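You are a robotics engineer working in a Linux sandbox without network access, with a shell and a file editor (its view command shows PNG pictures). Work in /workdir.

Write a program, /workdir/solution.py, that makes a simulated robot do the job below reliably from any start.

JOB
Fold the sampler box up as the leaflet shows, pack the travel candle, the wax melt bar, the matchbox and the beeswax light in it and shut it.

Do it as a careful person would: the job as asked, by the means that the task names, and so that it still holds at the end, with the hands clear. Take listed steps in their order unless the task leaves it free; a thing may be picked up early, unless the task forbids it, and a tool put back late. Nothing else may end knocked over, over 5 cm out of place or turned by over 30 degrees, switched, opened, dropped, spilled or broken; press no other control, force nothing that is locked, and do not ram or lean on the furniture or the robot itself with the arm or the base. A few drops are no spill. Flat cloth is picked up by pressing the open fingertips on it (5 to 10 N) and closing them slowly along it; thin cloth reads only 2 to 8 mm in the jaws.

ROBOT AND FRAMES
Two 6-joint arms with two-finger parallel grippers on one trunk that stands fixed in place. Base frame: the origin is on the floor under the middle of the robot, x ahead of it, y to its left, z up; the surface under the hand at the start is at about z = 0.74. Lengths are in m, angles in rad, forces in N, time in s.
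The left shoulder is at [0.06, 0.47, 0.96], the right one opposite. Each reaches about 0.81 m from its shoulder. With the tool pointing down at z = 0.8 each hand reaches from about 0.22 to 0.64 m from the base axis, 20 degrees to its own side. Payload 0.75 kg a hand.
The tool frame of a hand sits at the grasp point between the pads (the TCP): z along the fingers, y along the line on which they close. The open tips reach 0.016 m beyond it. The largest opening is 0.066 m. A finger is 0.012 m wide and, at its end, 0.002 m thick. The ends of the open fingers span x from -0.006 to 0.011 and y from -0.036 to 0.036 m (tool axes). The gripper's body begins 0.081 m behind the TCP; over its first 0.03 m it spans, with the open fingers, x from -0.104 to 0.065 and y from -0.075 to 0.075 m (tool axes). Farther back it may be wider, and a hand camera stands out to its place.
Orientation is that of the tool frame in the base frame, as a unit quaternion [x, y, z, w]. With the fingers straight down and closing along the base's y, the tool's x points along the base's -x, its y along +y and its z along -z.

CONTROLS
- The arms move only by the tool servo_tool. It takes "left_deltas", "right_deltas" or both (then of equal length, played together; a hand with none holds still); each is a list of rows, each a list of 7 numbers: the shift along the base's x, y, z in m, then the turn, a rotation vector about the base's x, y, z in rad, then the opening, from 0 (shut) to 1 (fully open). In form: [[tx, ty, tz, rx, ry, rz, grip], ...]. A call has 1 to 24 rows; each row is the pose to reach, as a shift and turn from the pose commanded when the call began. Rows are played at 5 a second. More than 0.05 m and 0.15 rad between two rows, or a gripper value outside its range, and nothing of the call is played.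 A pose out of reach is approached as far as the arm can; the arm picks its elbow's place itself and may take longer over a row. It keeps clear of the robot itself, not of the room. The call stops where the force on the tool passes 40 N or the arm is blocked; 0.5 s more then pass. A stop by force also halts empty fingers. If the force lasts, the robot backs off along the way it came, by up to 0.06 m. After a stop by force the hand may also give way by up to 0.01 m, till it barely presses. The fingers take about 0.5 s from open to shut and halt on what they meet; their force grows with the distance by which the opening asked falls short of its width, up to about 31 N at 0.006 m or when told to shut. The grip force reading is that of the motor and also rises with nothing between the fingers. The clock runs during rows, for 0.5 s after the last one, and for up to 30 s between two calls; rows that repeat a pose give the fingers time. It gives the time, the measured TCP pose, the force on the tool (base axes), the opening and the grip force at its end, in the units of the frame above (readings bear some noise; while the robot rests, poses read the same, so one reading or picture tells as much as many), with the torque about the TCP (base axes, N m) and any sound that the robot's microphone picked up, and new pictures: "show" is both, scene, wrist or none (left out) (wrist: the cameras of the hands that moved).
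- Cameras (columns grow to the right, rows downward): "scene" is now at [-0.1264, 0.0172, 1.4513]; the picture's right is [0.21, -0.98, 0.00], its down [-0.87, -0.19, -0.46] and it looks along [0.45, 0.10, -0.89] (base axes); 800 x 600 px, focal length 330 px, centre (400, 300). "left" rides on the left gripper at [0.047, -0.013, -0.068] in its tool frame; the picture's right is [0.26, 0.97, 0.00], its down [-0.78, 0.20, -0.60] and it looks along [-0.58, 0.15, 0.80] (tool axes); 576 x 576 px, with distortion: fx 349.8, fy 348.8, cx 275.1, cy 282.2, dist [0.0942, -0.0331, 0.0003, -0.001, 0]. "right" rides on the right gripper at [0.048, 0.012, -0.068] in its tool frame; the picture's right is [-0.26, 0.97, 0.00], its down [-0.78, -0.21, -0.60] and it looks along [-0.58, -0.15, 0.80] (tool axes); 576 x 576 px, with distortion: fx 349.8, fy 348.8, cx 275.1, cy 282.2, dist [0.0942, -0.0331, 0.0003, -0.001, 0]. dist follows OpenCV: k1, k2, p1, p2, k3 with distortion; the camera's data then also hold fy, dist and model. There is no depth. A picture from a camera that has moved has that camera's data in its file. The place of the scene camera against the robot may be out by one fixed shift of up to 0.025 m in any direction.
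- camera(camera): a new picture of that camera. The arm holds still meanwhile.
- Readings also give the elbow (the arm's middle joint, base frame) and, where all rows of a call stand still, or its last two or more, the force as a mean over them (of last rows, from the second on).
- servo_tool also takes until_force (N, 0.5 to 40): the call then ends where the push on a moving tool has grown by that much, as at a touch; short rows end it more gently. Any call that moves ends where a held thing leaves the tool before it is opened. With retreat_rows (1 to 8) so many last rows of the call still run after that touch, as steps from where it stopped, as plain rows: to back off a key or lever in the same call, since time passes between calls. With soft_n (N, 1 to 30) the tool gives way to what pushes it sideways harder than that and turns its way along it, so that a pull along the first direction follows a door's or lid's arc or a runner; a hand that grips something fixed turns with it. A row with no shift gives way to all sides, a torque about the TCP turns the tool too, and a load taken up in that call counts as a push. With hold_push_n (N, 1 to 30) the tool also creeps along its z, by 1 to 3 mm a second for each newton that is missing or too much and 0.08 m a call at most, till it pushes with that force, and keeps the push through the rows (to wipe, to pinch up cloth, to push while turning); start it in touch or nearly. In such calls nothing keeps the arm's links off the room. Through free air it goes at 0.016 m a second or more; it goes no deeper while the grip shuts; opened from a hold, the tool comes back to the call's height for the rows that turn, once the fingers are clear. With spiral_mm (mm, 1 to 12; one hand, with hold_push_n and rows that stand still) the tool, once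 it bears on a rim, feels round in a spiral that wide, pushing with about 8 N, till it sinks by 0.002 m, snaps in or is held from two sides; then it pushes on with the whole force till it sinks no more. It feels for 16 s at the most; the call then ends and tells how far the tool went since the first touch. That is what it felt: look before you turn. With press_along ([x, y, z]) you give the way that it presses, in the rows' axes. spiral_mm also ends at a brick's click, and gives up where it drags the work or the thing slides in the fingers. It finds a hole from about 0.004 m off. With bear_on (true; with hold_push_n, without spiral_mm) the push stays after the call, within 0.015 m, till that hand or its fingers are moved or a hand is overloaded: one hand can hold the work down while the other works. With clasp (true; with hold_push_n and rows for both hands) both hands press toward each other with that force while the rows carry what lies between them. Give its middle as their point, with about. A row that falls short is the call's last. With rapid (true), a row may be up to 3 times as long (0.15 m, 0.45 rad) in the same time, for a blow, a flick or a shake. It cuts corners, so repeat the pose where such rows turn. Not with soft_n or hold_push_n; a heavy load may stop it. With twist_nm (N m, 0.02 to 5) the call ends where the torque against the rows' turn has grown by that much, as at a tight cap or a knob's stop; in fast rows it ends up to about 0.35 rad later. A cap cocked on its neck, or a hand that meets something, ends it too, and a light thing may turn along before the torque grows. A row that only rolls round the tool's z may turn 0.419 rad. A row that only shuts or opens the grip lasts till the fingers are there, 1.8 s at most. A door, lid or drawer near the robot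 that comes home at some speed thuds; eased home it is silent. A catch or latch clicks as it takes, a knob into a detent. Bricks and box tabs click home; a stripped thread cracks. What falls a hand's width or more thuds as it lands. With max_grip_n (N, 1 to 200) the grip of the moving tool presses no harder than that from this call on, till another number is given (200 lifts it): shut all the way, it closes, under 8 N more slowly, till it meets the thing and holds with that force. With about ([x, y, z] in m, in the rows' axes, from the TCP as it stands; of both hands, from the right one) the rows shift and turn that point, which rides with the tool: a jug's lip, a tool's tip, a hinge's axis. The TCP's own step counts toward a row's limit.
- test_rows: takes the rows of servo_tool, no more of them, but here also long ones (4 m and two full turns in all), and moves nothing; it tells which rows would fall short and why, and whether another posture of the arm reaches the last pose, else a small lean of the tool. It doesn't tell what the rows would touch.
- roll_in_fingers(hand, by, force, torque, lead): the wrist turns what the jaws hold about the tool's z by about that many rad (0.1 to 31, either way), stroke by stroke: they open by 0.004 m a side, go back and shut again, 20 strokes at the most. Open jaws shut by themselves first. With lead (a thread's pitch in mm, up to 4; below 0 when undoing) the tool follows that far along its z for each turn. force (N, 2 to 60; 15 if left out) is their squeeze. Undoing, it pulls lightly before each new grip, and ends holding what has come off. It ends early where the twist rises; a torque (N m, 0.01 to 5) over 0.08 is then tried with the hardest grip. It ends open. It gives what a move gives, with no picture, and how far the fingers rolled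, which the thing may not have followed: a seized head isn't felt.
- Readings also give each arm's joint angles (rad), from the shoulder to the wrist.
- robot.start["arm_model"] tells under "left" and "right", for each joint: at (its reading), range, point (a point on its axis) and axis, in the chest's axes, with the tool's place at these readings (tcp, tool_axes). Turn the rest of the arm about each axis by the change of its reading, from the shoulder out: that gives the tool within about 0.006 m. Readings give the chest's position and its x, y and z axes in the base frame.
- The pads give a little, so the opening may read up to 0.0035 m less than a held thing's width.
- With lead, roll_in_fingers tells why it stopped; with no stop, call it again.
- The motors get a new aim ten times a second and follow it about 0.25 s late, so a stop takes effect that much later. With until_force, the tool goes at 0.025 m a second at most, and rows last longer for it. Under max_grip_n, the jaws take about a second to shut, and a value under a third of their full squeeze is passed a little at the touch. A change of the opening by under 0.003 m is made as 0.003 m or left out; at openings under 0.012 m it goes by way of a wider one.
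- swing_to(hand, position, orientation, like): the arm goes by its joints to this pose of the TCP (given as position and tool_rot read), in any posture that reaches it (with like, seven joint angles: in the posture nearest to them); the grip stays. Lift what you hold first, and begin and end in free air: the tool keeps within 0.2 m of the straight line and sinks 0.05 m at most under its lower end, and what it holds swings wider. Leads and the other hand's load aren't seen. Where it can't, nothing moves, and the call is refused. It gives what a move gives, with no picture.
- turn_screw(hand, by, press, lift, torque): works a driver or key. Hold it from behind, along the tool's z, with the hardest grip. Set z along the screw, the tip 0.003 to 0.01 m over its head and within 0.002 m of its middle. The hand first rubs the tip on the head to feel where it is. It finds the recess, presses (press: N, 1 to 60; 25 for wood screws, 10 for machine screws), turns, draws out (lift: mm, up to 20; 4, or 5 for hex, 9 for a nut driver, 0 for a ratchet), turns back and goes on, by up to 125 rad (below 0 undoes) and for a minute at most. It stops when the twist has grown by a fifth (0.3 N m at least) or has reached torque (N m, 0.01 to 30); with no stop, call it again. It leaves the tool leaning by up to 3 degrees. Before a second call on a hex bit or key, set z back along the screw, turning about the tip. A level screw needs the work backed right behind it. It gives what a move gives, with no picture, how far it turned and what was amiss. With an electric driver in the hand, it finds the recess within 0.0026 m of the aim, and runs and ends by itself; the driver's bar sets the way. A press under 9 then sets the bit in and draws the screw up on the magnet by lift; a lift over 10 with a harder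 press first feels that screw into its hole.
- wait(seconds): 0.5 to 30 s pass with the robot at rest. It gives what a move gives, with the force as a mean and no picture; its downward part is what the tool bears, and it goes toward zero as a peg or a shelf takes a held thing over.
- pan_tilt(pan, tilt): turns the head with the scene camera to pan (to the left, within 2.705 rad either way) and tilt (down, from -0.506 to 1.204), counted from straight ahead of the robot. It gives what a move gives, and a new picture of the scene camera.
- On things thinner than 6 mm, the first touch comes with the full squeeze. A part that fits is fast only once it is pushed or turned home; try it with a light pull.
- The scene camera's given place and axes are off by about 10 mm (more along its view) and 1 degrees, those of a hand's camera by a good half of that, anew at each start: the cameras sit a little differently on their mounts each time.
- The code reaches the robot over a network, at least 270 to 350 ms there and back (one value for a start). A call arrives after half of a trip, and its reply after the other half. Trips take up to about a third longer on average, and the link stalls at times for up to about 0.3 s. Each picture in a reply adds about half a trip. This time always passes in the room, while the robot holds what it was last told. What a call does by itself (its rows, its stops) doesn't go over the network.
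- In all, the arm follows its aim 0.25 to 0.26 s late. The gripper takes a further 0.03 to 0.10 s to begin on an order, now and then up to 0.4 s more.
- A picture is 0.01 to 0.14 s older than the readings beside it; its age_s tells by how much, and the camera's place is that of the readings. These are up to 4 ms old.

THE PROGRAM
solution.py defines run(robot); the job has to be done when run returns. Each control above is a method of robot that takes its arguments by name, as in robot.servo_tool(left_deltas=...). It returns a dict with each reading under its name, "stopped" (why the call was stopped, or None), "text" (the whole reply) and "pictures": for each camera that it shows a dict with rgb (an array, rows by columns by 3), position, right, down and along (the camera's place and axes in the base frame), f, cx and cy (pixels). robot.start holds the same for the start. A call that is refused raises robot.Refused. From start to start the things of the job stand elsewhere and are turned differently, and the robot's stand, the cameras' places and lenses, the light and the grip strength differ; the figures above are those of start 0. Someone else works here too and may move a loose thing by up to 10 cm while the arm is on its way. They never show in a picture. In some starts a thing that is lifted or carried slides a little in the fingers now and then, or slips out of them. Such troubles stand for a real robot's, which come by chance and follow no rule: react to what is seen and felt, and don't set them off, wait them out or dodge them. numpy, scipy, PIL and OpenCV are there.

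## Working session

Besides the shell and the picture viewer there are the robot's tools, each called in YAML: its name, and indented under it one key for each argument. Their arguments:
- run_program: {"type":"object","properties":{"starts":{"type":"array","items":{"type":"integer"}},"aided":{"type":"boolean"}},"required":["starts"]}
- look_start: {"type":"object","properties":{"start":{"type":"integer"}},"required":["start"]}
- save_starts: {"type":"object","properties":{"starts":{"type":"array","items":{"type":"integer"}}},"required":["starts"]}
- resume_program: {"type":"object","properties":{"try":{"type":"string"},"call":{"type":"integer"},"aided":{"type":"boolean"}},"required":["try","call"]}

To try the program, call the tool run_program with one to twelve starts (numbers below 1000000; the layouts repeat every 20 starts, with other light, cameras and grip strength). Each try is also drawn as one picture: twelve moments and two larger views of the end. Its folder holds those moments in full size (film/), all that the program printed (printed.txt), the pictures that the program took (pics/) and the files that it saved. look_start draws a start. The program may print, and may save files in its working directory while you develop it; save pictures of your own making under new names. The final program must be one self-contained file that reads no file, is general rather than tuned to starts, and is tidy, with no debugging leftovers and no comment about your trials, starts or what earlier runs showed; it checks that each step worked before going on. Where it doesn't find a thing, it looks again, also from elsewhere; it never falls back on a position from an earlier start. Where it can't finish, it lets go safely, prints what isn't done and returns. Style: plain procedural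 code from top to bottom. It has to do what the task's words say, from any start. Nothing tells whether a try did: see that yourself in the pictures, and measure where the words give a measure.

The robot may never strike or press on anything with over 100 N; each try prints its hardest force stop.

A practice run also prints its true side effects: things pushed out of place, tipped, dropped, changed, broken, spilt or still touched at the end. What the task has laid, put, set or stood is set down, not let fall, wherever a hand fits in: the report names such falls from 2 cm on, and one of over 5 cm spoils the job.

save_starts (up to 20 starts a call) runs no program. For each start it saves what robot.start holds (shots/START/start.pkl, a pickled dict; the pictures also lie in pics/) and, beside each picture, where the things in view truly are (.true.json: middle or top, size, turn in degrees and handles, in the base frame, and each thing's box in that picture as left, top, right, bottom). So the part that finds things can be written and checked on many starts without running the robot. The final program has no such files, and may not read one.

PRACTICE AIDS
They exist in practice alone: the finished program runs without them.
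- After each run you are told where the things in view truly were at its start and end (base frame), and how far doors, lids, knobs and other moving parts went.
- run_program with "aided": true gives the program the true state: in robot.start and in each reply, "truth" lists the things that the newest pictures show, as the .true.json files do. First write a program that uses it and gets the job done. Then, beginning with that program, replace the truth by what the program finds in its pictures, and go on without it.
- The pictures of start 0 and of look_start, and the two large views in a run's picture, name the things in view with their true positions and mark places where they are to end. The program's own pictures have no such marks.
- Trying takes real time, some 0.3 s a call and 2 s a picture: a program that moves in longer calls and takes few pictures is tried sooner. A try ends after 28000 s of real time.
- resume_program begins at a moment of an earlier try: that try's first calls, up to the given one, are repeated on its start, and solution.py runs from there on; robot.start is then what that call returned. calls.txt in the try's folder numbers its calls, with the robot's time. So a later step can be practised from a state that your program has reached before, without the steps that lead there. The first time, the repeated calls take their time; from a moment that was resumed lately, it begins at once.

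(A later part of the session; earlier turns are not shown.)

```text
truly, at the start (base frame, m): sampler box middle [0.407, 0.041, 0.741], turned -4.0 degrees; travel candle middle [0.35, -0.4, 0.75], turned -133.0 degrees; sampler box inside top [0.407, 0.042, 0.743], turned -4.0 degrees; wax melt bar middle [0.498, -0.362, 0.749], turned 61.0 degrees; matchbox middle [0.311, -0.269, 0.748], turned -139.0 degrees; beeswax light middle [0.536, 0.482, 0.749], turned 92.0 degrees; sampler box left side middle [0.296, 0.049, 0.741], turned to 0.0 degrees (shut 90.0, open 0.0); sampler box back wall middle [0.415, 0.147, 0.741], turned to -0.0 degrees (shut 90.0, open 0.0); sampler box left back ear middle [0.304, 0.154, 0.741], turned to 0.0 degrees (shut 90.0, open 0.0); sampler box front wall middle [0.399, -0.065, 0.741], turned to -0.0 degrees (shut 90.0, open 0.0); sampler box left front ear middle [0.289, -0.059, 0.741], turned to -0.0 degrees (shut 90.0, open 0.0); sampler box wall top middle [0.397, -0.093, 0.741], turned to -0.0 degrees (shut 90.0, open 0.0); sampler box inner wall middle [0.395, -0.121, 0.741], turned to 0.0 degrees (shut 90.0, open 0.0); sampler box right side middle [0.518, 0.033, 0.741], turned to 0.0 degrees (shut 90.0, open 0.0); sampler box right back ear middle [0.525, 0.138, 0.741], turned to 0.0 degrees (shut 90.0, open 0.0); sampler box right front ear middle [0.51, -0.075, 0.741], turned to -0.0 degrees (shut 90.0, open 0.0)
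truly, at the end (base frame, m): sampler box middle [0.39, -0.017, 0.741], turned 0.0 degrees; travel candle middle [0.349, -0.045, 0.753], turned -147.0 degrees; sampler box inside top [0.39, -0.015, 0.743], turned 0.0 degrees; wax melt bar middle [0.424, -0.043, 0.752], turned 2.0 degrees; matchbox middle [0.347, 0.017, 0.751], turned 180.0 degrees; beeswax light middle [0.431, 0.013, 0.752], turned 90.0 degrees; fan vane middle [0.412, 0.705, 0.764], turned 0.0 degrees; fan vane middle [0.412, 0.76, 0.764], turned 0.0 degrees; sampler box wall top middle [0.39, -0.096, 0.791], turned to 81.8 degrees (shut 90.0, open 0.0); sampler box front wall middle [0.39, -0.099, 0.766], turned to 89.5 degrees (shut 90.0, open 0.0); sampler box inner wall middle [0.39, -0.092, 0.767], turned to 97.3 degrees (shut 90.0, open 0.0); fan vane middle [0.577, 0.705, 0.764], turned 0.0 degrees; sampler box lid flap middle [0.39, -0.088, 0.766], turned to 88.6 degrees (shut 90.0, open 0.0); sampler box left back ear middle [0.33, 0.061, 0.766], turned to 89.6 degrees (shut 90.0, open 0.0); sampler box back wall middle [0.39, 0.065, 0.766], turned to 89.9 degrees (shut 90.0, open 0.0)
truly, parts that move: sampler box left side turns from 90 (shut) to 0 (open) degrees: 0 at the start, 0 to 146.8 on the way, 89.3 at the end; sampler box back wall turns from 90 (shut) to 0 (open) degrees: -0 at the start, -1.5 to 90.5 on the way, 89.9 at the end; sampler box left back ear turns from 90 (shut) to 0 (open) degrees: 0 at the start, -27.9 to 139.8 on the way, 89.6 at the end; sampler box front wall turns from 90 (shut) to 0 (open) degrees: -0 at the start, -0.9 to 90.9 on the way, 89.5 at the end; sampler box left front ear turns from 90 (shut) to 0 (open) degrees: -0 at the start, -27.9 to 141.4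 on the way, 89.6 at the end; sampler box wall top turns from 90 (shut) to 0 (open) degrees: -0 at the start, -0.3 to 93.2 on the way, 81.8 at the end; sampler box inner wall turns from 90 (shut) to 0 (open) degrees: 0 at the start, -0.9 to 109.9 on the way, 97.3 at the end; sampler box right side turns from 90 (shut) to 0 (open) degrees: 0 at the start, 0 to 147.2 on the way, 88.8 at the end
raise sides: the move was stopped: stopped in row 6 (right hand): the force on the tool passed its limit at 40 N (the readings are from after the stop); the commanded pose is now the measured one
The box is folded, packed and shut.

start 35: the program ran to its end; ended at 932 s after 394 calls; force stops 0; side effects: none; picture: runs/118_start35/film.png
truly, at the start (base frame, m): sampler box middle [0.408, 0.037, 0.741], turned 152.0 degrees; travel candle middle [0.416, -0.317, 0.75], turned -103.0 degrees; sampler box inside top [0.407, 0.035, 0.743], turned 152.0 degrees; wax melt bar middle [0.55, -0.437, 0.749], turned 115.0 degrees; matchbox middle [0.443, -0.412, 0.748], turned 134.0 degrees; beeswax light middle [0.338, 0.329, 0.749], turned 41.0 degrees; sampler box right side middle [0.31, 0.089, 0.741], turned to 0.0 degrees (shut 90.0, open 0.0); sampler box back wall middle [0.358, -0.057, 0.741], turned to -0.0 degrees (shut 90.0, open 0.0); sampler box right back ear middle [0.26, -0.005, 0.741], turned to 0.0 degrees (shut 90.0, open 0.0); sampler box front wall middle [0.458, 0.131, 0.741], turned to -0.0 degrees (shut 90.0, open 0.0); sampler box right front ear middle [0.36, 0.184, 0.741], turned to -0.0 degrees (shut 90.0, open 0.0); sampler box left side middle [0.506, -0.015, 0.741], turned to 0.0 degrees (shut 90.0, open 0.0); sampler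 box left back ear middle [0.456, -0.109, 0.741], turned to 0.0 degrees (shut 90.0, open 0.0); sampler box wall top middle [0.471, 0.155, 0.741], turned to -0.0 degrees (shut 90.0, open 0.0); sampler box lid middle [0.311, -0.146, 0.741], turned to 0.0 degrees (shut 90.0, open 0.0); sampler box right lid wing middle [0.22, -0.102, 0.741], turned to 0.0 degrees (shut 90.0, open 0.0)
truly, at the end (base frame, m): sampler box middle [0.337, 0.346, 0.762], turned 178.0 degrees; travel candle middle [0.346, -0.412, 0.75], turned -122.0 degrees; sampler box inside top [0.337, 0.344, 0.763], turned 178.0 degrees; wax melt bar middle [0.55, -0.437, 0.749], turned 115.0 degrees; matchbox middle [0.443, -0.412, 0.748], turned 134.0 degrees; sampler box inner wall middle [0.34, 0.433, 0.82], turned to 78.9 degrees (shut 90.0, open 0.0); sampler box wall top middle [0.341, 0.456, 0.811], turned to 31.6 degrees (shut 90.0, open 0.0); sampler box right front ear middle [0.28, 0.428, 0.795], turned to 82.5 degrees (shut 90.0, open 0.0); sampler box front wall middle [0.341, 0.442, 0.787], turned to 50.9 degrees (shut 90.0, open 0.0); sampler box left front ear middle [0.399, 0.422, 0.794], turned to 87.1 degrees (shut 90.0, open 0.0); sampler box right side middle [0.248, 0.348, 0.787], turned to 84.0 degrees (shut 90.0, open 0.0); sampler box left side middle [0.425, 0.341, 0.787], turned to 85.3 degrees (shut 90.0, open 0.0); sampler box right back ear middle [0.272, 0.264, 0.784], turned to 79.4 degrees (shut 90.0, open 0.0); sampler box left back ear middle [0.395, 0.262, 0.784], turned to 85.9 degrees (shut 90.0, open 0.0); sampler box back wall middle [0.333, 0.24, 0.755], turned to -0.5 degrees (shut 90.0, open 0.0); fan vane middle [0.362, 0.655, 0.764], turned 0.0 degrees
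truly, parts that move: sampler box right side turns from 90 (shut) to 0 (open) degrees: 0 at the start, 0 to 144.3 on the way, 84 at the end; sampler box back wall turns from 90 (shut) to 0 (open) degrees: -0 at the start, -3.8 to 0.5 on the way, -0.5 at the end; sampler box right back ear turns from 90 (shut) to 0 (open) degrees: 0 at the start, -22.2 to 140.3 on the way, 79.4 at the end; sampler box front wall turns from 90 (shut) to 0 (open) degrees: -0 at the start, -0.7 to 91.6 on the way, 50.9 at the end; sampler box right front ear turns from 90 (shut) to 0 (open) degrees: -0 at the start, -22.2 to 140.7 on the way, 82.5 at the end; sampler box left side turns from 90 (shut) to 0 (open) degrees: 0 at the start, 0 to 147.3 on the way, 85.3 at the end; sampler box left back ear turns from 90 (shut) to 0 (open) degrees: 0 at the start, -29.4 to 151.6 on the way, 85.9 at the end; sampler box wall top turns from 90 (shut) to 0 (open) degrees: -0 at the start, -0.3 to 60.5 on the way, 31.6 at the end
lock front: the front wall has sprung open
lock front: the box is not seen
lock front: the box is not seen
lock front: the box is not seen
recover: the box is not seen
recover: the box is not seen
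recover: the box is not seen
recover: the box is not seen
Not done: rolling the front wall, folding the lid's wings and flap, packing the wax melt bar, packing the matchbox, packing the travel candle, packing the beeswax light, shutting the lid

start 36: the program ran to its end; ended at 1398 s after 615 calls; force stops 1, the hardest at 40 N; side effects: none; picture: runs/118_start36/film.png
truly, at the start (base frame, m): sampler box middle [0.459, -0.003, 0.741], turned 169.0 degrees; travel candle middle [0.536, -0.449, 0.75], turned -175.0 degrees; sampler box inside top [0.458, -0.005, 0.743], turned 169.0 degrees; wax melt bar middle [0.482, -0.369, 0.749], turned -160.0 degrees; matchbox middle [0.642, -0.283, 0.748], turned -4.0 degrees; beeswax light middle [0.532, 0.314, 0.749], turned 13.0 degrees; sampler box right side middle [0.349, 0.018, 0.741], turned to 0.0 degrees (shut 90.0, open 0.0); sampler box right front ear middle [0.37, 0.123, 0.741], turned to -0.0 degrees (shut 90.0, open 0.0); sampler box right lid wing middle [0.319, -0.191, 0.741], turned to 0.0 degrees (shut 90.0, open 0.0); sampler box lid middle [0.419, -0.207, 0.741], turned to 0.0 degrees (shut 90.0, open 0.0); sampler box right back ear middle [0.329, -0.086, 0.741], turned to 0.0 degrees (shut 90.0, open 0.0); sampler box front wall middle [0.479, 0.101, 0.741], turned to -0.0 degrees (shut 90.0, open 0.0); sampler box lid flap middle [0.401, -0.302, 0.741], turned to 0.0 degrees (shut 90.0, open 0.0); sampler box wall top middle [0.484, 0.128, 0.741], turned to -0.0 degrees (shut 90.0, open 0.0); sampler box back wall middle [0.438, -0.108, 0.741], turned to -0.0 degrees (shut 90.0, open 0.0); sampler box inner wall middle [0.489, 0.155, 0.741], turned to 0.0 degrees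 (shut 90.0, open 0.0)
truly, at the end (base frame, m): sampler box middle [0.391, 0.017, 0.741], turned 178.0 degrees; fan vane middle [0.412, 0.605, 0.764], turned 0.0 degrees; fan vane middle [0.412, 0.66, 0.764], turned 0.0 degrees; fan vane middle [0.412, 0.715, 0.764], turned 0.0 degrees; fan vane middle [0.577, 0.605, 0.764], turned 0.0 degrees; fan vane middle [0.577, 0.66, 0.764], turned 0.0 degrees; sampler box wall top middle [0.394, 0.096, 0.791], turned to 84.6 degrees (shut 90.0, open 0.0); sampler box right front ear middle [0.337, 0.098, 0.766], turned to 89.6 degrees (shut 90.0, open 0.0); sampler box front wall middle [0.394, 0.099, 0.766], turned to 89.4 degrees (shut 90.0, open 0.0); sampler box inner wall middle [0.394, 0.092, 0.767], turned to 94.5 degrees (shut 90.0, open 0.0); sampler box lid flap middle [0.394, 0.088, 0.764], turned to 87.9 degrees (shut 90.0, open 0.0); fan vane middle [0.577, 0.715, 0.764], turned 0.0 degrees
truly, parts that move: sampler box right side turns from 90 (shut) to 0 (open) degrees: 0 at the start, 0 to 145.2 on the way, 89.5 at the end; sampler box right front ear turns from 90 (shut) to 0 (open) degrees: -0 at the start, -24.8 to 141.9 on the way, 89.6 at the end; sampler box right lid wing turns from 90 (shut) to 0 (open) degrees: 0 at the start, 0 to 158.2 on the way, 91.9 at the end; sampler box lid turns from 90 (shut) to 0 (open) degrees: 0 at the start, -0.3 to 92.3 on the way, 92.3 at the end; sampler box right back ear turns from 90 (shut) to 0 (open) degrees: 0 at the start, -24.8 to 140 on the way, 89.7 at the end; sampler box front wall turns from 90 (shut) to 0 (open) degrees: -0 at the start, -0.5 to 91.3 on the way, 89.4 at the end; sampler box lid flap turns from 90 (shut) to 0 (open) degrees: 0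 at the start, 0 to 111.5 on the way, 87.9 at the end; sampler box wall top turns from 90 (shut) to 0 (open) degrees: -0 at the start, -0.3 to 97.2 on the way, 84.6 at the end
raise sides: the move was stopped: stopped in row 9 (left hand): the force on the tool passed its limit at 40 N (the readings are from after the stop); the commanded pose is now the measured one
The box is folded, packed and shut.

start 37: the program ran to its end; ended at 1105 s after 498 calls; force stops 0; side effects: melt bar is still touched; picture: runs/118_start37/film.png
truly, at the start (base frame, m): sampler box middle [0.418, -0.008, 0.741], turned 164.0 degrees; travel candle middle [0.507, -0.336, 0.75], turned 160.0 degrees; sampler box inside top [0.418, -0.01, 0.743], turned 164.0 degrees; wax melt bar middle [0.632, -0.343, 0.749], turned -132.0 degrees; matchbox middle [0.358, -0.432, 0.748], turned 156.0 degrees; beeswax light middle [0.308, 0.219, 0.749], turned -13.0 degrees; sampler box right side middle [0.311, 0.023, 0.741], turned to 0.0 degrees (shut 90.0, open 0.0); sampler box lid flap middle [0.334, -0.3, 0.741], turned to 0.0 degrees (shut 90.0, open 0.0); sampler box right back ear middle [0.282, -0.079, 0.741], turned to 0.0 degrees (shut 90.0, open 0.0); sampler box right front ear middle [0.341, 0.126, 0.741], turned to -0.0 degrees (shut 90.0, open 0.0); sampler box front wall middle [0.448, 0.094, 0.741], turned to -0.0 degrees (shut 90.0, open 0.0); sampler box back wall middle [0.389, -0.11, 0.741], turned to -0.0 degrees (shut 90.0, open 0.0); sampler box lid middle [0.361, -0.207, 0.741], turned to 0.0 degrees (shut 90.0, open 0.0); sampler box wall top middle [0.456, 0.121, 0.741], turned to -0.0 degrees (shut 90.0, open 0.0); sampler box right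 lid wing middle [0.263, -0.182, 0.741], turned to 0.0 degrees (shut 90.0, open 0.0); sampler box left lid wing middle [0.457, -0.238, 0.741], turned to 0.0 degrees (shut 90.0, open 0.0)
truly, at the end (base frame, m): sampler box middle [0.394, 0.0, 0.742], turned -180.0 degrees; travel candle middle [0.534, -0.362, 0.75], turned 158.0 degrees; sampler box inside top [0.394, -0.002, 0.743], turned -180.0 degrees; wax melt bar middle [0.634, -0.343, 0.75], turned -133.0 degrees; matchbox middle [0.358, -0.432, 0.748], turned 156.0 degrees; beeswax light middle [0.311, 0.328, 0.749], turned -3.0 degrees; box leaflet middle [0.799, -0.214, 0.873], turned -88.0 degrees; sampler box left lid wing middle [0.477, -0.21, 0.76], turned to 88.7 degrees (shut 90.0, open 0.0); sampler box wall top middle [0.394, 0.079, 0.791], turned to 81.3 degrees (shut 90.0, open 0.0); sampler box front wall middle [0.394, 0.082, 0.766], turned to 89.5 degrees (shut 90.0, open 0.0); sampler box inner wall middle [0.394, 0.075, 0.767], turned to 97.7 degrees (shut 90.0, open 0.0); sampler box right front ear middle [0.336, 0.078, 0.767], turned to 89.6 degrees (shut 90.0, open 0.0); sampler box lid flap middle [0.395, -0.292, 0.76], turned to 65.2 degrees (shut 90.0, open 0.0); sampler box lid middle [0.395, -0.207, 0.741], turned to 0.0 degrees (shut 90.0, open 0.0); sampler box left side middle [0.481, 0.0, 0.766], turned to 88.8 degrees (shut 90.0, open 0.0); sampler box right side middle [0.307, 0.0, 0.766], turned to 88.8 degrees (shut 90.0, open 0.0)
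truly, parts that move: sampler box right side turns from 90 (shut) to 0 (open) degrees: 0 at the start, 0 to 146.2 on the way, 88.8 at the end; sampler box lid flap turns from 90 (shut) to 0 (open) degrees: 0 at the start, 0 to 113.8 on the way, 65.2 at the end; sampler box right back ear turns from 90 (shut) to 0 (open) degrees: 0 at the start, -27.5 to 139.2 on the way, 79.2 at the end; sampler box right front ear turns from 90 (shut) to 0 (open) degrees: -0 at the start, -27.6 to 141.6 on the way, 89.6 at the end; sampler box front wall turns from 90 (shut) to 0 (open) degrees: -0 at the start, -1.3 to 90.8 on the way, 89.5 at the end; sampler box back wall turns from 90 (shut) to 0 (open) degrees: -0 at the start, -1.5 to 0.4 on the way, -0 at the end; sampler box lid turns from 90 (shut) to 0 (open) degrees: 0 at the start, -0.3 to 1.2 on the way, 0 at the end; sampler box wall top turns from 90 (shut) to 0 (open) degrees: -0 at the start, -0.4 to 89.7 on the way, 81.3 at the end
pack: the right hand cannot reach [ 0.614 -0.462  0.821]
pack: the right hand cannot reach [ 0.614 -0.462  0.821]
pack: the right hand cannot reach [ 0.614 -0.462  0.821]
pack: the right hand cannot reach [ 0.614 -0.462  0.821]
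recover: the right hand cannot reach [ 0.614 -0.462  0.821]
recover: the right hand cannot reach [ 0.614 -0.462  0.821]
recover: the right hand cannot reach [ 0.614 -0.462  0.821]
recover: the right hand cannot reach [ 0.614 -0.462  0.821]
Not done: packing the wax melt bar, packing the matchbox, packing the travel candle, packing the beeswax light, shutting the lid

start 38: the program ran to its end; ended at 1562 s after 643 calls; force stops 0; side effects: none; picture: runs/118_start38/film.png
truly, at the start (base frame, m): sampler box middle [0.33, 0.031, 0.741], turned 175.0 degrees; travel candle middle [0.303, -0.377, 0.75], turned 62.0 degrees; sampler box inside top [0.33, 0.029, 0.743], turned 175.0 degrees; wax melt bar middle [0.657, -0.252, 0.749], turned 48.0 degrees; matchbox middle [0.478, -0.328, 0.748], turned -47.0 degrees; beeswax light middle [0.55, 0.284, 0.749], turned 149.0 degrees; sampler box left lid wing middle [0.414, -0.187, 0.741], turned to 0.0 degrees (shut 90.0, open 0.0); sampler box front wall middle [0.339, 0.137, 0.741], turned to -0.0 degrees (shut 90.0, open 0.0); sampler box wall top middle [0.341, 0.164, 0.741], turned to -0.0 degrees (shut 90.0, open 0.0); sampler box lid flap middle [0.305, -0.272, 0.741], turned to 0.0 degrees (shut 90.0, open 0.0); sampler box inner wall middle [0.343, 0.192, 0.741], turned to 0.0 degrees (shut 90.0, open 0.0); sampler box left front ear middle [0.449, 0.129, 0.741], turned to -0.0 degrees (shut 90.0, open 0.0); sampler box left side middle [0.441, 0.022, 0.741], turned to 0.0 degrees (shut 90.0, open 0.0); sampler box right front ear middle [0.228, 0.147, 0.741], turned to -0.0 degrees (shut 90.0, open 0.0); sampler box right side middle [0.219, 0.04, 0.741], turned to 0.0 degrees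 (shut 90.0, open 0.0); sampler box lid middle [0.313, -0.176, 0.741], turned to 0.0 degrees (shut 90.0, open 0.0)
truly, at the end (base frame, m): sampler box middle [0.333, 0.121, 0.741], turned -138.0 degrees; travel candle middle [0.303, 0.073, 0.753], turned 86.0 degrees; sampler box inside top [0.334, 0.119, 0.743], turned -138.0 degrees; wax melt bar middle [0.374, 0.126, 0.752], turned 53.0 degrees; matchbox middle [0.28, 0.114, 0.751], turned 41.0 degrees; beeswax light middle [0.35, 0.166, 0.752], turned -109.0 degrees; fan vane middle [0.362, 0.655, 0.764], turned 0.0 degrees; sampler box wall top middle [0.28, 0.179, 0.791], turned to 83.9 degrees (shut 90.0, open 0.0); sampler box front wall middle [0.278, 0.181, 0.766], turned to 89.4 degrees (shut 90.0, open 0.0); sampler box left side middle [0.397, 0.179, 0.766], turned to 88.9 degrees (shut 90.0, open 0.0); fan vane middle [0.362, 0.71, 0.764], turned 0.0 degrees; fan vane middle [0.527, 0.655, 0.764], turned 0.0 degrees; fan vane middle [0.362, 0.765, 0.764], turned 0.0 degrees; fan vane middle [0.527, 0.71, 0.764], turned 0.0 degrees; sampler box left back ear middle [0.43, 0.101, 0.766], turned to 86.9 degrees (shut 90.0, open 0.0); sampler box left lid wing middle [0.49, 0.067, 0.841], turned to 92.3 degrees (shut 90.0, open 0.0)
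truly, parts that move: sampler box left lid wing turns from 90 (shut) to 0 (open) degrees: 0 at the start, 0 to 159 on the way, 92.3 at the end; sampler box front wall turns from 90 (shut) to 0 (open) degrees: -0 at the start, -1.6 to 90.9 on the way, 89.4 at the end; sampler box wall top turns from 90 (shut) to 0 (open) degrees: -0 at the start, -0.2 to 98.5 on the way, 83.9 at the end; sampler box lid flap turns from 90 (shut) to 0 (open) degrees: 0 at the start, 0 to 117.6 on the way, 68.3 at the end; sampler box inner wall turns from 90 (shut) to 0 (open) degrees: 0 at the start, -1.6 to 108 on the way, 95.2 at the end; sampler box left front ear turns from 90 (shut) to 0 (open) degrees: -0 at the start, -31.4 to 151.1 on the way, 89.6 at the end; sampler box left side turns from 90 (shut) to 0 (open) degrees: 0 at the start, 0 to 147.7 on the way, 88.9 at the end; sampler box right front ear turns from 90 (shut) to 0 (open) degrees: -0 at the start, -27.9 to 142.5 on the way, 89.6 at the end
shut lid: the box is not seen
shut lid: the box is not seen
shut lid: the box is not seen
shut lid: the box is not seen
Not done: shutting the lid

start 39: the program ran to its end; ended at 117 s after 58 calls; force stops 0; side effects: matchbox is still touched; picture: runs/118_start39/film.png
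truly, at the start (base frame, m): sampler box middle [0.451, 0.063, 0.741], turned 169.0 degrees; travel candle middle [0.278, -0.337, 0.75], turned -94.0 degrees; sampler box inside top [0.451, 0.061, 0.743], turned 169.0 degrees; wax melt bar middle [0.376, -0.341, 0.749], turned -71.0 degrees; matchbox middle [0.551, -0.286, 0.748], turned 131.0 degrees; beeswax light middle [0.501, 0.318, 0.749], turned 9.0 degrees; sampler box right side middle [0.342, 0.085, 0.741], turned to 0.0 degrees (shut 90.0, open 0.0); sampler box right front ear middle [0.364, 0.19, 0.741], turned to -0.0 degrees (shut 90.0, open 0.0); sampler box lid flap middle [0.391, -0.235, 0.741], turned to 0.0 degrees (shut 90.0, open 0.0); sampler box lid middle [0.41, -0.141, 0.741], turned to 0.0 degrees (shut 90.0, open 0.0); sampler box right back ear middle [0.322, -0.019, 0.741], turned to 0.0 degrees (shut 90.0, open 0.0); sampler box right lid wing middle [0.311, -0.124, 0.741], turned to 0.0 degrees (shut 90.0, open 0.0); sampler box front wall middle [0.472, 0.167, 0.741], turned to -0.0 degrees (shut 90.0, open 0.0); sampler box wall top middle [0.478, 0.194, 0.741], turned to -0.0 degrees (shut 90.0, open 0.0); sampler box left lid wing middle [0.509, -0.164, 0.741], turned to 0.0 degrees (shut 90.0, open 0.0); sampler box back wall middle [0.43, -0.042, 0.741], turned to -0.0 degrees (shut 90.0, open 0.0)
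truly, at the end (base frame, m): sampler box middle [0.451, 0.063, 0.741], turned 169.0 degrees; travel candle middle [0.278, -0.337, 0.75], turned -94.0 degrees; sampler box inside top [0.451, 0.061, 0.743], turned 169.0 degrees; wax melt bar middle [0.335, -0.419, 0.749], turned -169.0 degrees; matchbox middle [0.552, -0.285, 0.748], turned 130.0 degrees; beeswax light middle [0.501, 0.318, 0.749], turned 9.0 degrees; sampler box left lid wing middle [0.509, -0.164, 0.741], turned to 0.0 degrees (shut 90.0, open 0.0); sampler box lid flap middle [0.391, -0.235, 0.741], turned to 0.0 degrees (shut 90.0, open 0.0); sampler box lid middle [0.41, -0.141, 0.741], turned to 0.0 degrees (shut 90.0, open 0.0); sampler box left back ear middle [0.539, -0.063, 0.741], turned to 0.0 degrees (shut 90.0, open 0.0); sampler box back wall middle [0.43, -0.042, 0.741], turned to -0.0 degrees (shut 90.0, open 0.0); sampler box right lid wing middle [0.311, -0.124, 0.741], turned to 0.0 degrees (shut 90.0, open 0.0); box leaflet middle [0.753, -0.046, 0.873], turned -103.0 degrees; sampler box left side middle [0.56, 0.041, 0.741], turned to 0.0 degrees (shut 90.0, open 0.0); sampler box right back ear middle [0.322, -0.019, 0.741], turned to 0.0 degrees (shut 90.0, open 0.0); fan vane middle [0.412, 0.705, 0.764], turned 0.0 degrees
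truly, parts that move: sampler box right side turns from 90 (shut) to 0 (open) degrees: 0 at the start, 0 to 0 on the way, 0 at the end; sampler box right front ear turns from 90 (shut) to 0 (open) degrees: -0 at the start, -0 to -0 on the way, -0 at the end; sampler box lid flap turns from 90 (shut) to 0 (open) degrees: 0 at the start, 0 to 0 on the way, 0 at the end; sampler box lid turns from 90 (shut) to 0 (open) degrees: 0 at the start, 0 to 0 on the way, 0 at the end; sampler box right back ear turns from 90 (shut) to 0 (open) degrees: 0 at the start, 0 to 0 on the way, 0 at the end; sampler box right lid wing turns from 90 (shut) to 0 (open) degrees: 0 at the start, 0 to 0 on the way, 0 at the end; sampler box front wall turns from 90 (shut) to 0 (open) degrees: -0 at the start, -0 to -0 on the way, -0 at the end; sampler box wall top turns from 90 (shut) to 0 (open) degrees: -0 at the start, -0 to -0 on the way, -0 at the end
clear away: the right hand cannot reach [ 0.6   -0.35   0.795]
clear away: the right hand cannot reach [ 0.6   -0.35   0.795]
clear away: the right hand cannot reach [ 0.6   -0.35   0.795]
clear away: the right hand cannot reach [ 0.6   -0.35   0.795]
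recover: the right hand cannot reach [ 0.6   -0.35   0.795]
recover: the right hand cannot reach [ 0.6   -0.35   0.795]
recover: the right hand cannot reach [ 0.6   -0.35   0.795]
recover: the right hand cannot reach [ 0.6   -0.35   0.795]
Not done: moving the matchbox out of the way, moving the travel candle out of the way, moving the beeswax light out of the way, raising the sides, folding in the front ears, folding in the back ears, rolling the front wall, folding the lid's wings and flap, packing the wax melt bar, packing the matchbox, packing the travel candle, packing the beeswax light, shutting the lid
```

```bash
cd /workdir; ls runs | tail -15; wc -l dev/main.py; grep -n "^def " dev/main.py | awk -F'[ (]' '{printf "%s%s ", $1, $2} END {print ""}' | sed 's/def//g'
```

```text
115_start13
116_start13
117_start13
118_start20
118_start21
118_start24
118_start25
118_start27
118_start29
118_start32
118_start35
118_start36
118_start37
118_start38
118_start39
1921 dev/main.py
26:unit 31:mm 35:rot 39:rotvec 43:turn 47:wrap 51:bearing 55:tool 64:shoulder 68:forward 81:inverse 95:joint_lead 105:joints 112:true_pose 118:pose 123:goal 128:solve 133:pushing 140:call 146:begin 164:camera_axes 168:anchor 175:between 182:plan 199:bridge 213:schedule 223:drive 253:settle 265:shut_fingers 271:project 283:make_view 291:sample 298:normals 307:peak 316:finger_outline 330:fit_mount 358:block 370:arm_parts 384:flatten 393:mark_arms 407:add_tones 424:likeness 439:corrected 445:hand_view 462:scene_view 477:make_panels 512:make_edges 532:box_frame 537:fold 548:hidden 563:visible_edges 588:edge_score 607:fit_box 647:family 656:prism 660:panel_corners 664:agreement 675:scan_angles 694:share_found 698:merit 702:best_fit 716:read_box 742:ring 756:shadow 765:paint 773:locate 787:find_item 801:box_parts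 807:find_box 814:look 826:calibrate 846:on_map 851:footprint 856:clearance 861:map_room 876:slant 881:lean 887:tip_corners 892:at 903:frame 908:spot 914:outward 919:polar 924:swing 941:travel 950:push 962:watch 977:hold 985:let_go 993:withdraw 1000:pad 1008:pry 1040:sweep 1058:swing_ear 1078:way_to 1083:shares 1087:drag 1113:raise_front 1136:roll 1174:seat 1183:fork 1189:clamp 1202:unclamp 1208:carry 1219:lift_lid 1238:lid_tip 1254:side_of 1258:hand_for 1262:park 1268:make_way 1273:step_aside 1283:survey 1303:grasps 1326:choose_grasp 1340:spy 1351:holds 1355:pick 1383:release 1389:check_load 1394:set_down 1406:free_spot 1418:put_aside 1432:slot 1438:is_in_box 1450:roles 1455:station 1459:angle_of 1463:scene_box 1474:find_blank 1508:clear_away 1518:bring 1544:crease 1554:bend 1564:raise_sides 1594:fold_ears 1615:see_front 1622:roll_front 1643:lock_front 1665:fold_wings 1691:pack 1711:raise_lid 1729:hold_tray 1735:swing_lid 1751:pin_back 1769:corner_grip 1776:take_corner 1790:back_box 1800:tuck_flap 1810:on_lid 1816:press_lid 1825:lid_is_down 1832:shut_lid 1857:guess_lid 1869:recover 1889:attempt 1913:run 
```

```bash
cd /workdir; sed -n '/^def roll_front(/,/^def fold_wings/p' dev/main.py | head -220
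```

```text
def roll_front():
    f, b, n = roles()
    if angle_of("front") > 80:
        return
    bring(FRONT_AT)
    park(f)
    hold(b, mm(0, 35, 2.8), lean(90, -34), 13, 0)
    for _ in range(8):
        see_front()
        if angle_of("front") > 38 and angle_of("top") + angle_of("inner") > 58:
            roll(f)
            park(b)
            return
        if angle_of("front") > 15:
            raise_front(f)
        else:
            edge, R = mm(0, -185.8, 0), slant(0, 8, n * X)
            pry(f, "inner", edge, R, dict(front=60, top=16, inner=10), 0, 1, 6.5 if spot("inner", edge, {})[2] < 0.005 else 5.5, 0.012)
    raise Failed("the front wall does not come up")


def lock_front():
    """Roll the front wall and press its tabs into their slots till they click."""
    f, b, n = roles()
    roll_front()
    for force in (13, 16, 17):
        S["locked"] = S["clicks"] > 0
        if S["locked"]:
            watch(f, mm(75 * n, -70, 135), slant(0, 0, n * X))
        else:
            see_front()
        if angle_of("front") < 80:
            raise Failed("the front wall has sprung open")
        seat(f, force)
        if S["clicks"]:
            S["locked"] = True
            S["angles"].update(LOCKED)
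            return
        clamp(f, "front", mm(0, -103, 0), n * X)
        unclamp(f)
    raise Failed("the inner wall's tabs have not clicked home")


def fold_wings():
```

```bash
cd /workdir; sed -n '/^def slant(/,/^def fork/p' dev/main.py
```

```text
def slant(toward_x, toward_y, camera_side):
    """Tool orientation with the fingers pointing down, leaning by so many degrees toward x and y."""
    return tool([np.tan(np.radians(toward_x)), np.tan(np.radians(toward_y)), -1], camera_side)


def lean(heading, degrees):
    """Tool orientation with both fingertips level, leaning toward a heading (degrees from x) and the camera on the other side."""
    way = np.array([np.cos(np.radians(heading)), np.sin(np.radians(heading)), 0])
    return tool(polar(way, degrees - 90), -way)


def tip_corners(opening):
    half = opening * OPENING / 2
    return np.array([(x, s * y, 0.016) for x in (-0.002, 0.0079) for y in (half, half + 0.0021) for s in (1, -1)])


def at(point, R, opening=0.0, lead=None):
    """Tool pose with the fingertips over a point of the box frame and their lowest corner at its height.

    With lead, the low corner that lies farthest that way takes the place of the tips' middle."""
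    corners = tip_corners(opening) @ R.T
    offset = corners.mean(0) if lead is None else corners[(corners @ (lead - UP)).argmax()].copy()
    offset[2] = corners[:, 2].min()
    origin, axes = box_frame()
    return origin + axes @ (point - offset), axes @ R


def frame(name, angles):
    """A panel's rotation and shift into the base frame once some hinges are turned."""
    return [part[NAMES.index(name)] for part in fold({**S["angles"], **angles})]


def spot(name, point, angles):
    """Where a point of the flat blank lies in the box frame once some hinges are turned."""
    (origin, axes), (R, t) = box_frame(), frame(name, angles)
    return (R @ point + t - origin) @ axes


def outward(name):
    """The way from a panel's hinge to its free edge in the flat blank."""
    return np.cross(UP, PANELS[name]["axis"])


def polar(out, degrees):
    a = np.radians(degrees)
    return out * np.cos(a) + UP * np.sin(a)


def swing(hand, a, b):
    """Poses on the straight way from a to b, with the wrist rolling the way that its range allows."""
    def upright(z):
        return rot(np.cross(-UP, z) / np.sinc(np.arccos(min(1.0, -z[2])) / np.pi))

    def heading(p, R):
        inward = bearing(p - shoulder(hand)) + np.pi
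        return inward + wrap(bearing(upright(R[:, 2]).T @ R[:, 0]) - inward)

    first, last, path = heading(*a), heading(*b), []
    n = 1 + int(max(np.linalg.norm(b[0] - a[0]) / 0.03, np.hypot(last - first, np.linalg.norm(b[1][:, 2] - a[1][:, 2])) / 0.12))
    for k in np.arange(1, n + 1) / n:
        R = upright(unit(a[1][:, 2] + k * (b[1][:, 2] - a[1][:, 2]))) @ rot((first + k * (last - first) - np.pi) * UP) @ DOWN
        path.append((a[0] + k * (b[0] - a[0]), R))
    return path


def travel(hand, where, opening=None, height=0.11):
    """Go to a pose by way of a height that clears the card."""
    start = goal(hand)
    over_start, over_end = [(np.r_[p[:2], max(p[2], TABLE + height)], R) for p, R in (start, where[:2])]
    rise = between(start, over_start) if over_start[0][2] - start[0][2] > 1e-3 else []
    rest = swing(hand, over_start, over_end) + (between(over_end, where) if over_end[0][2] - where[0][2] > 1e-3 else [])
    drive({hand: rise + [point + (S["grip"][hand] if opening is None else opening,) for point in rest]})


def push(hand, stroke, **options):
    """Play poses, each with the force (box frame) that the hand is to exert there; a holding hand pushes back."""
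    axes = box_frame()[1]
    paths = {hand: [pushing(hand, where, axes @ force) for where, force in stroke]}
    for other, (held, down) in S["holding"].items():
        paths[other] = []
        for where, force in stroke:
            back = -0.65 * axes @ (force * [1, 1, 0])
            paths[other].append(pushing(other, held, back - down * UP, np.cross(where[0] - held[0], back) * UP))
    drive(paths, touch=True, **options)


def watch(hand, point, R, unknown=None, opening=1.0, height=0.11):
    """Look at the box with the fingertips at a point of its frame; again where it stands elsewhere, and from farther back where it is not seen."""
    before = S["box"]
    for back in (0.0, 0.04, 0.02):
        travel(hand, at(point - back * R[:, 2], R), opening, height)
        if look(hand, unknown):
            break
    else:
        raise Failed("the box is not seen")
    if np.linalg.norm(S["box"][:2] - before[:2]) > 0.03:
        raise Failed("the box has moved")
    if np.abs(way_to(before) * [1, 1, 0.35]).max() > 0.014:
        look(hand, unknown)


def hold(hand, point, R, force=14.0, opening=1.0):
    """Press a flat panel on the table with the fingertips."""
    watch(hand, point + 0.08 * UP, R, opening=opening)
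    settle(hand, at(point + 0.004 * UP, R, opening))
    push(hand, [(at(point, R, opening), 0 * UP), (at(point, R, opening), -force * UP)])
    S["holding"] = {hand: (at(point, R, opening), force)}


def let_go(way=0.04 * UP):
    """Lift the holding hand off the card and draw it away (box frame)."""
    holding, S["holding"] = S["holding"], {}
    for hand in holding:
        p, R = pose(hand)
        drive({hand: [(p, R), (p + 0.02 * UP, R), (p + box_frame()[1] @ way, R)]})


def withdraw(hand, way):
    """Take the push off a hand and draw it away (box frame)."""
    p, R = pose(hand)
    push(hand, [((p + box_frame()[1] @ way * share, R), 0 * UP) for share in (0, 0.4, 1)])
    anchor(hand, S["side"][hand])


def pad(point, R, opening, out):
    """Tool pose with the low corner of the outer finger's pad at a point of the box frame."""
    way = np.sign(R[:, 1] @ out) * R[:, 1]
    corner = R @ [0.0079 if R[2, 0] < 0 else -0.002, 0, 0.016] + way * opening * OPENING / 2
    origin, axes = box_frame()
    return origin + axes @ (point - corner), axes @ R, opening


def pry(hand, name, edge, R, end, over=20.0, narrow=0.5, squeeze=6.5, stride=0.005):
    """Crease flat card: press a fingertip against a panel's cut edge and carry the edge up briskly by friction.

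    End gives the angles that the hinges are to reach."""
    out, start = outward(name), {hinge: S["angles"].get(hinge, 0.0) for hinge in end}
    height = spot(name, edge, {})[2]

    def tip(share, gap=0.0, above=0.0):
        angles = {hinge: start[hinge] + share * (end[hinge] - start[hinge]) for hinge in end}
        slope = sum(angles.values())
        turned = np.interp(slope, (12, 50), (0, over))
        bite = np.interp(slope, (55, 90), (np.clip(height, 0, 0.008), 0.016))
        point = spot(name, edge, angles) - bite * polar(out, 82 + turned) + gap * out + above * UP
        where = pad(point, turn(PANELS[name]["axis"], turned) @ R, np.interp(slope, (40, 70), (1, narrow)), out)
        return where, -np.interp(slope, (32, 70), (squeeze, 2)) * out

    down = 6 * UP * (height < 0.008)
    travel(hand, tip(0, 0.007, 0.02)[0][:2], 1, 0.11)
    settle(hand, tip(0, 0.007, 0.004)[0][:2])
    stroke = [(tip(0, 0.007)[0], 0 * UP)]
    stroke += [(tip(0, gap)[0], -share * squeeze * out - down) for gap, share in ((0.007, 0), (0.004, 0.2), (0, 0.6), (0, 1))]
    push(hand, stroke)
    if down.any():
        p, R1 = pose(hand)
        error = (p + tip_corners(1) @ R1.T)[:, 2].min() - TABLE
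        S["shift"][hand] = S["shift"][hand] - min(error, 0.004) * (error > -0.0045) * UP
    length = np.linalg.norm(spot(name, edge, end) - spot(name, edge, {}))
    ways = np.r_[0.004, 0.012, np.arange(0.02, length, stride), length]
    push(hand, [(tip(0)[0], -squeeze * out - 0.4 * down)] + [tip(way / length) for way in ways])
    withdraw(hand, 0.05 * UP + 0.015 * out)


def sweep(hand, name, edge, R, end, press=2.0, dwell=6.0):
    """Push a lifted panel over with the shut fingers and keep it there till the crease has set."""
    out, start = outward(name), S["angles"][name]
    face = 111.5 - np.degrees(np.arctan2(-R[:, 2] @ out, -R[2, 2]))

    def tip(angle, gap=0.0):
        point = spot(name, edge, {name: angle}) - np.interp(angle, (60, 100), (0.016, 0.01)) * polar(out, max(angle, face)) + gap * out
        return at(np.r_[point[:2], max(point[2], 0.002)], R, 0, -out)

    travel(hand, tip(start, 0.012), 0, 0.08)
    settle(hand, tip(start, 0.005), 0.002)
    stroke = [(tip(angle), 1.5 * k * polar(out, angle + 90)) for k, angle in zip(np.linspace(0, 1, 12), np.linspace(start, end, 12))]
    push(hand, stroke + [(tip(end), stroke[-1][1] - k * press * UP) for k in (0.3, 0.6, 1)])
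    call("wait", seconds=dwell)
    push(hand, [(tip(end), 0 * UP), (tip(end - 15), 0 * UP)])
    withdraw(hand, 0.06 * polar(out, 55))


def swing_ear(hand, name, end):
    """Take an ear of a raised side between the fingers and turn it inward about its hinge."""
    s, start = name[1], S["angles"].get(name, 0.0)
    along, rest = -1 if name[0] == "front ear" else 1, S["angles"]["side", s]

    def grip(angle, wall=89.0, height=0.0):
        (R, t), (R1, _) = [frame(name, {name: turned, ("side", s): wall}) for turned in (angle, max(angle, -15))]
        return R @ [s * (0.126 + height), along * (EAR_Y + 0.04), CARD / 2] + t, tool(-s * R1[:, 0], along * R1[:, 1])

    travel(hand, grip(start, rest, 0.035), 0.4, 0.085)
    settle(hand, grip(start, rest, 0.03), 0.0015)
    stroke, start = [grip(start, rest, 0.015), grip(start, rest)], max(start, -15)
    drive({hand: stroke + [grip(start, rest), grip(start, rest) + (0,), grip(start), grip(start)]}, touch=True, max_grip_n=10)
    push(hand, [(grip(angle), 0 * UP) for angle in np.linspace(start, end, 21)])
    call("wait", seconds=3)
    back = 0.6 * end - 2
    push(hand, [(grip(angle), 0 * UP) for angle in np.linspace(end, back, 6)])
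    drive({hand: [grip(back) + (0.3,)] * 3 + [grip(back, height=z) for z in (0.025, 0.05)]}, max_grip_n=200)


def way_to(target):
    """The shift and turn from the box's place to another."""
    return np.r_[target[:2] - S["box"][:2], wrap(target[2] - S["box"][2])]


def shares(change):
    return np.linspace(0, 1, 3 + int(np.abs(change * [1, 1, 0.2]).max() / 0.012))[1:]


def drag(contacts, target):
    """Slide the blank to a place on the table under the fingertips of both hands, given as point, orientation and force."""
    held = {}
    for hand, (point, R, force) in contacts.items():
        watch(hand, point + 0.09 * UP, R)
        settle(hand, at(point + 0.004 * UP, R, 1), 0.002)
        held[hand] = at(point, R, 1)
        push(hand, [(held[hand], -share * force * UP) for share in (0, 1, 1)])
    first, start, sent = np.array([pose(hand)[0] for hand in HANDS]), S["box"], np.zeros(3)

    def moved(p, R, change):
        middle, turned = start * [1, 1, 0], rot(change[2] * UP)
        return middle + change * [1, 1, 0] + turned @ (p - middle), turned @ R

    for _ in range(3):
        change = way_to(target)
        drive({hand: [pushing(hand, moved(*held[hand], sent + share * change), -contacts[hand][2] * UP) for share in shares(change)]
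               for hand in HANDS}, touch=True)
        sent, now = sent + change, np.array([pose(hand)[0] for hand in HANDS])
        yaw = wrap(bearing(now[1] - now[0]) - bearing(first[1] - first[0]))
        S["box"] = np.r_[now.mean(0)[:2] - rot(yaw * UP)[:2, :2] @ (first.mean(0)[:2] - start[:2]), start[2] + yaw]
        if np.abs(way_to(target) * [1, 1, 0.2]).max() < 0.004:
            break
    drive({hand: [(p + z * UP, R) for z in (0, 0.03, 0.06)] for hand, (p, R) in zip(HANDS, map(pose, HANDS))})


def raise_front(hand):
    """Push the lifted strip upright with the shut fingers and fold its end over the ears; the tips stay on one spot of it."""
    front, bent = angle_of("front"), angle_of("top") + angle_of("inner")

    def behind(front, bent, reach=0.03, gap=0.002):
        top = min(0.84 * bent, 90)
        point = spot("inner", np.array([0, -0.1376 - reach, -gap]), {"front": front, "top": top, "inner": bent - top})
        return pad(np.r_[point[:2], max(point[2], 0.012)], slant(0, np.interp(front + bent, (90, 180), (50, 15)), S["near"] * X), 0, -Y)

    travel(hand, behind(front, bent, 0.055, 0.032)[:2], 0)
    settle(hand, behind(front, bent, 0.04, 0.026)[:2], 0.002)
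    stroke = [(behind(front, bent, 0.03, 0.018), 0 * UP)]
    for share in np.linspace(0, 1, 8):
        angles = front + share * (86 - front), bent + min(8, 40 * share)
        stroke.append((behind(*angles, gap=max(0.002, 0.01 - 0.03 * share)), polar(-Y, sum(angles) + 90)))
    for angle in np.linspace(bent + 8, 130, 11)[1:]:
        stroke.append((behind(np.interp(angle, (70, 100), (85, 87)), angle), 0.5 * Y - np.interp(angle, (30, 80, 130), (1, 4, 3)) * UP))
    push(hand, stroke)
    call("wait", seconds=3)
    withdraw(hand, mm(0, -20, 60))
    S["angles"].update(front=52.0, top=50.0, inner=24.0)


def roll(hand):
    """Hold the front wall up with one finger and bring the inner wall down against the ears with the other, till its tabs click."""
    start, n = S["angles"]["front"], S["near"]

    def behind(front, gap=0.0):
        return pad(spot("front", np.array([0, 0.012 - WALL_TOP, -gap]), {"front": front}), slant(0, 50, n * X), 1, -Y)

    def astride(lean_by, y, z):
        angle = np.radians(lean_by)
        width = (y + 0.083) / np.cos(angle) if lean_by >= 0 else (y + 0.083) * np.cos(angle) + (z - 0.051) * np.sin(angle)
        return pad(np.array([0, y, z]), slant(0, lean_by, n * X), max(0, width / OPENING), Y)

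    def go(keys, force, **options):
        push(hand, [(astride(lean_by, y / 1000, z / 1000), force) for lean_by, y, z in keys], **options)

    travel(hand, behind(start, 0.015)[:2], 1)
    settle(hand, behind(start, 0.008)[:2], 0.002)
    push(hand, [(behind(front), 3 * k * Y) for k, front in zip(np.linspace(0, 1, 7), np.linspace(start, 88, 7))])
    go([(43, -46, 74), (36, -45, 65), (28, -44, 59), (20, -43, 53)], 2.5 * Y - UP)
    go([(12, -43, 47), (5, -44, 41)], 1.5 * Y - 2 * UP)
    go([(0, -46, 36), (-3, -49, 31)], 0.5 * Y - 3 * UP)
    let_go(mm(0, 60, 90))
    for tries in range(3):
        if tries:
            go([(0, -72, 9), (-3, -66, 13), (-4, -58, 19), (-4, -51, 26), (-4, -51, 28)], 0 * UP, max_grip_n=200)
        go([(-4, -51, 26), (-5, -54, 21), (-6, -57, 17), (-6, -60, 13)], -3 * UP)
        go([(-6, -64, 11), (-6, -68, 9)], -1.5 * UP)
        go([(-6, -72, 8), (-5, -80, 8)] + [(-5, -83, 8)] * 6, -tries * UP)
        go([(-2, -83, 7), (2, -83, 6), (2, -83, 6)], -6 * UP)
        go([(2, -83, 6)] * 5, -8 * UP, max_grip_n=5)
        if S["clicks"]:
            break
    p, R = pose(hand)
    push(hand, [((p, R, opening), 0 * UP) for opening in (0.2, 0.3, 0.5, 0.75, 1, 1)], max_grip_n=200)
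    withdraw(hand, 0.08 * UP)
    S["angles"].update(LOCKED)


def seat(hand, force):
    """Press the rolled wall down so that its tabs are fully home."""
    ridge, R = mm(0, -76, 52), slant(0, 0, -Y)
    travel(hand, at(ridge + 0.018 * UP, R), 0)
    settle(hand, at(ridge + 0.008 * UP, R))
    push(hand, [(at(ridge, R), -share * force * UP) for share in (0, 0.3, 0.6, 1, 1, 1, 1, 1)])
    withdraw(hand, 0.03 * UP)


def fork(name, point, angles, camera_side, back=0.0):
```

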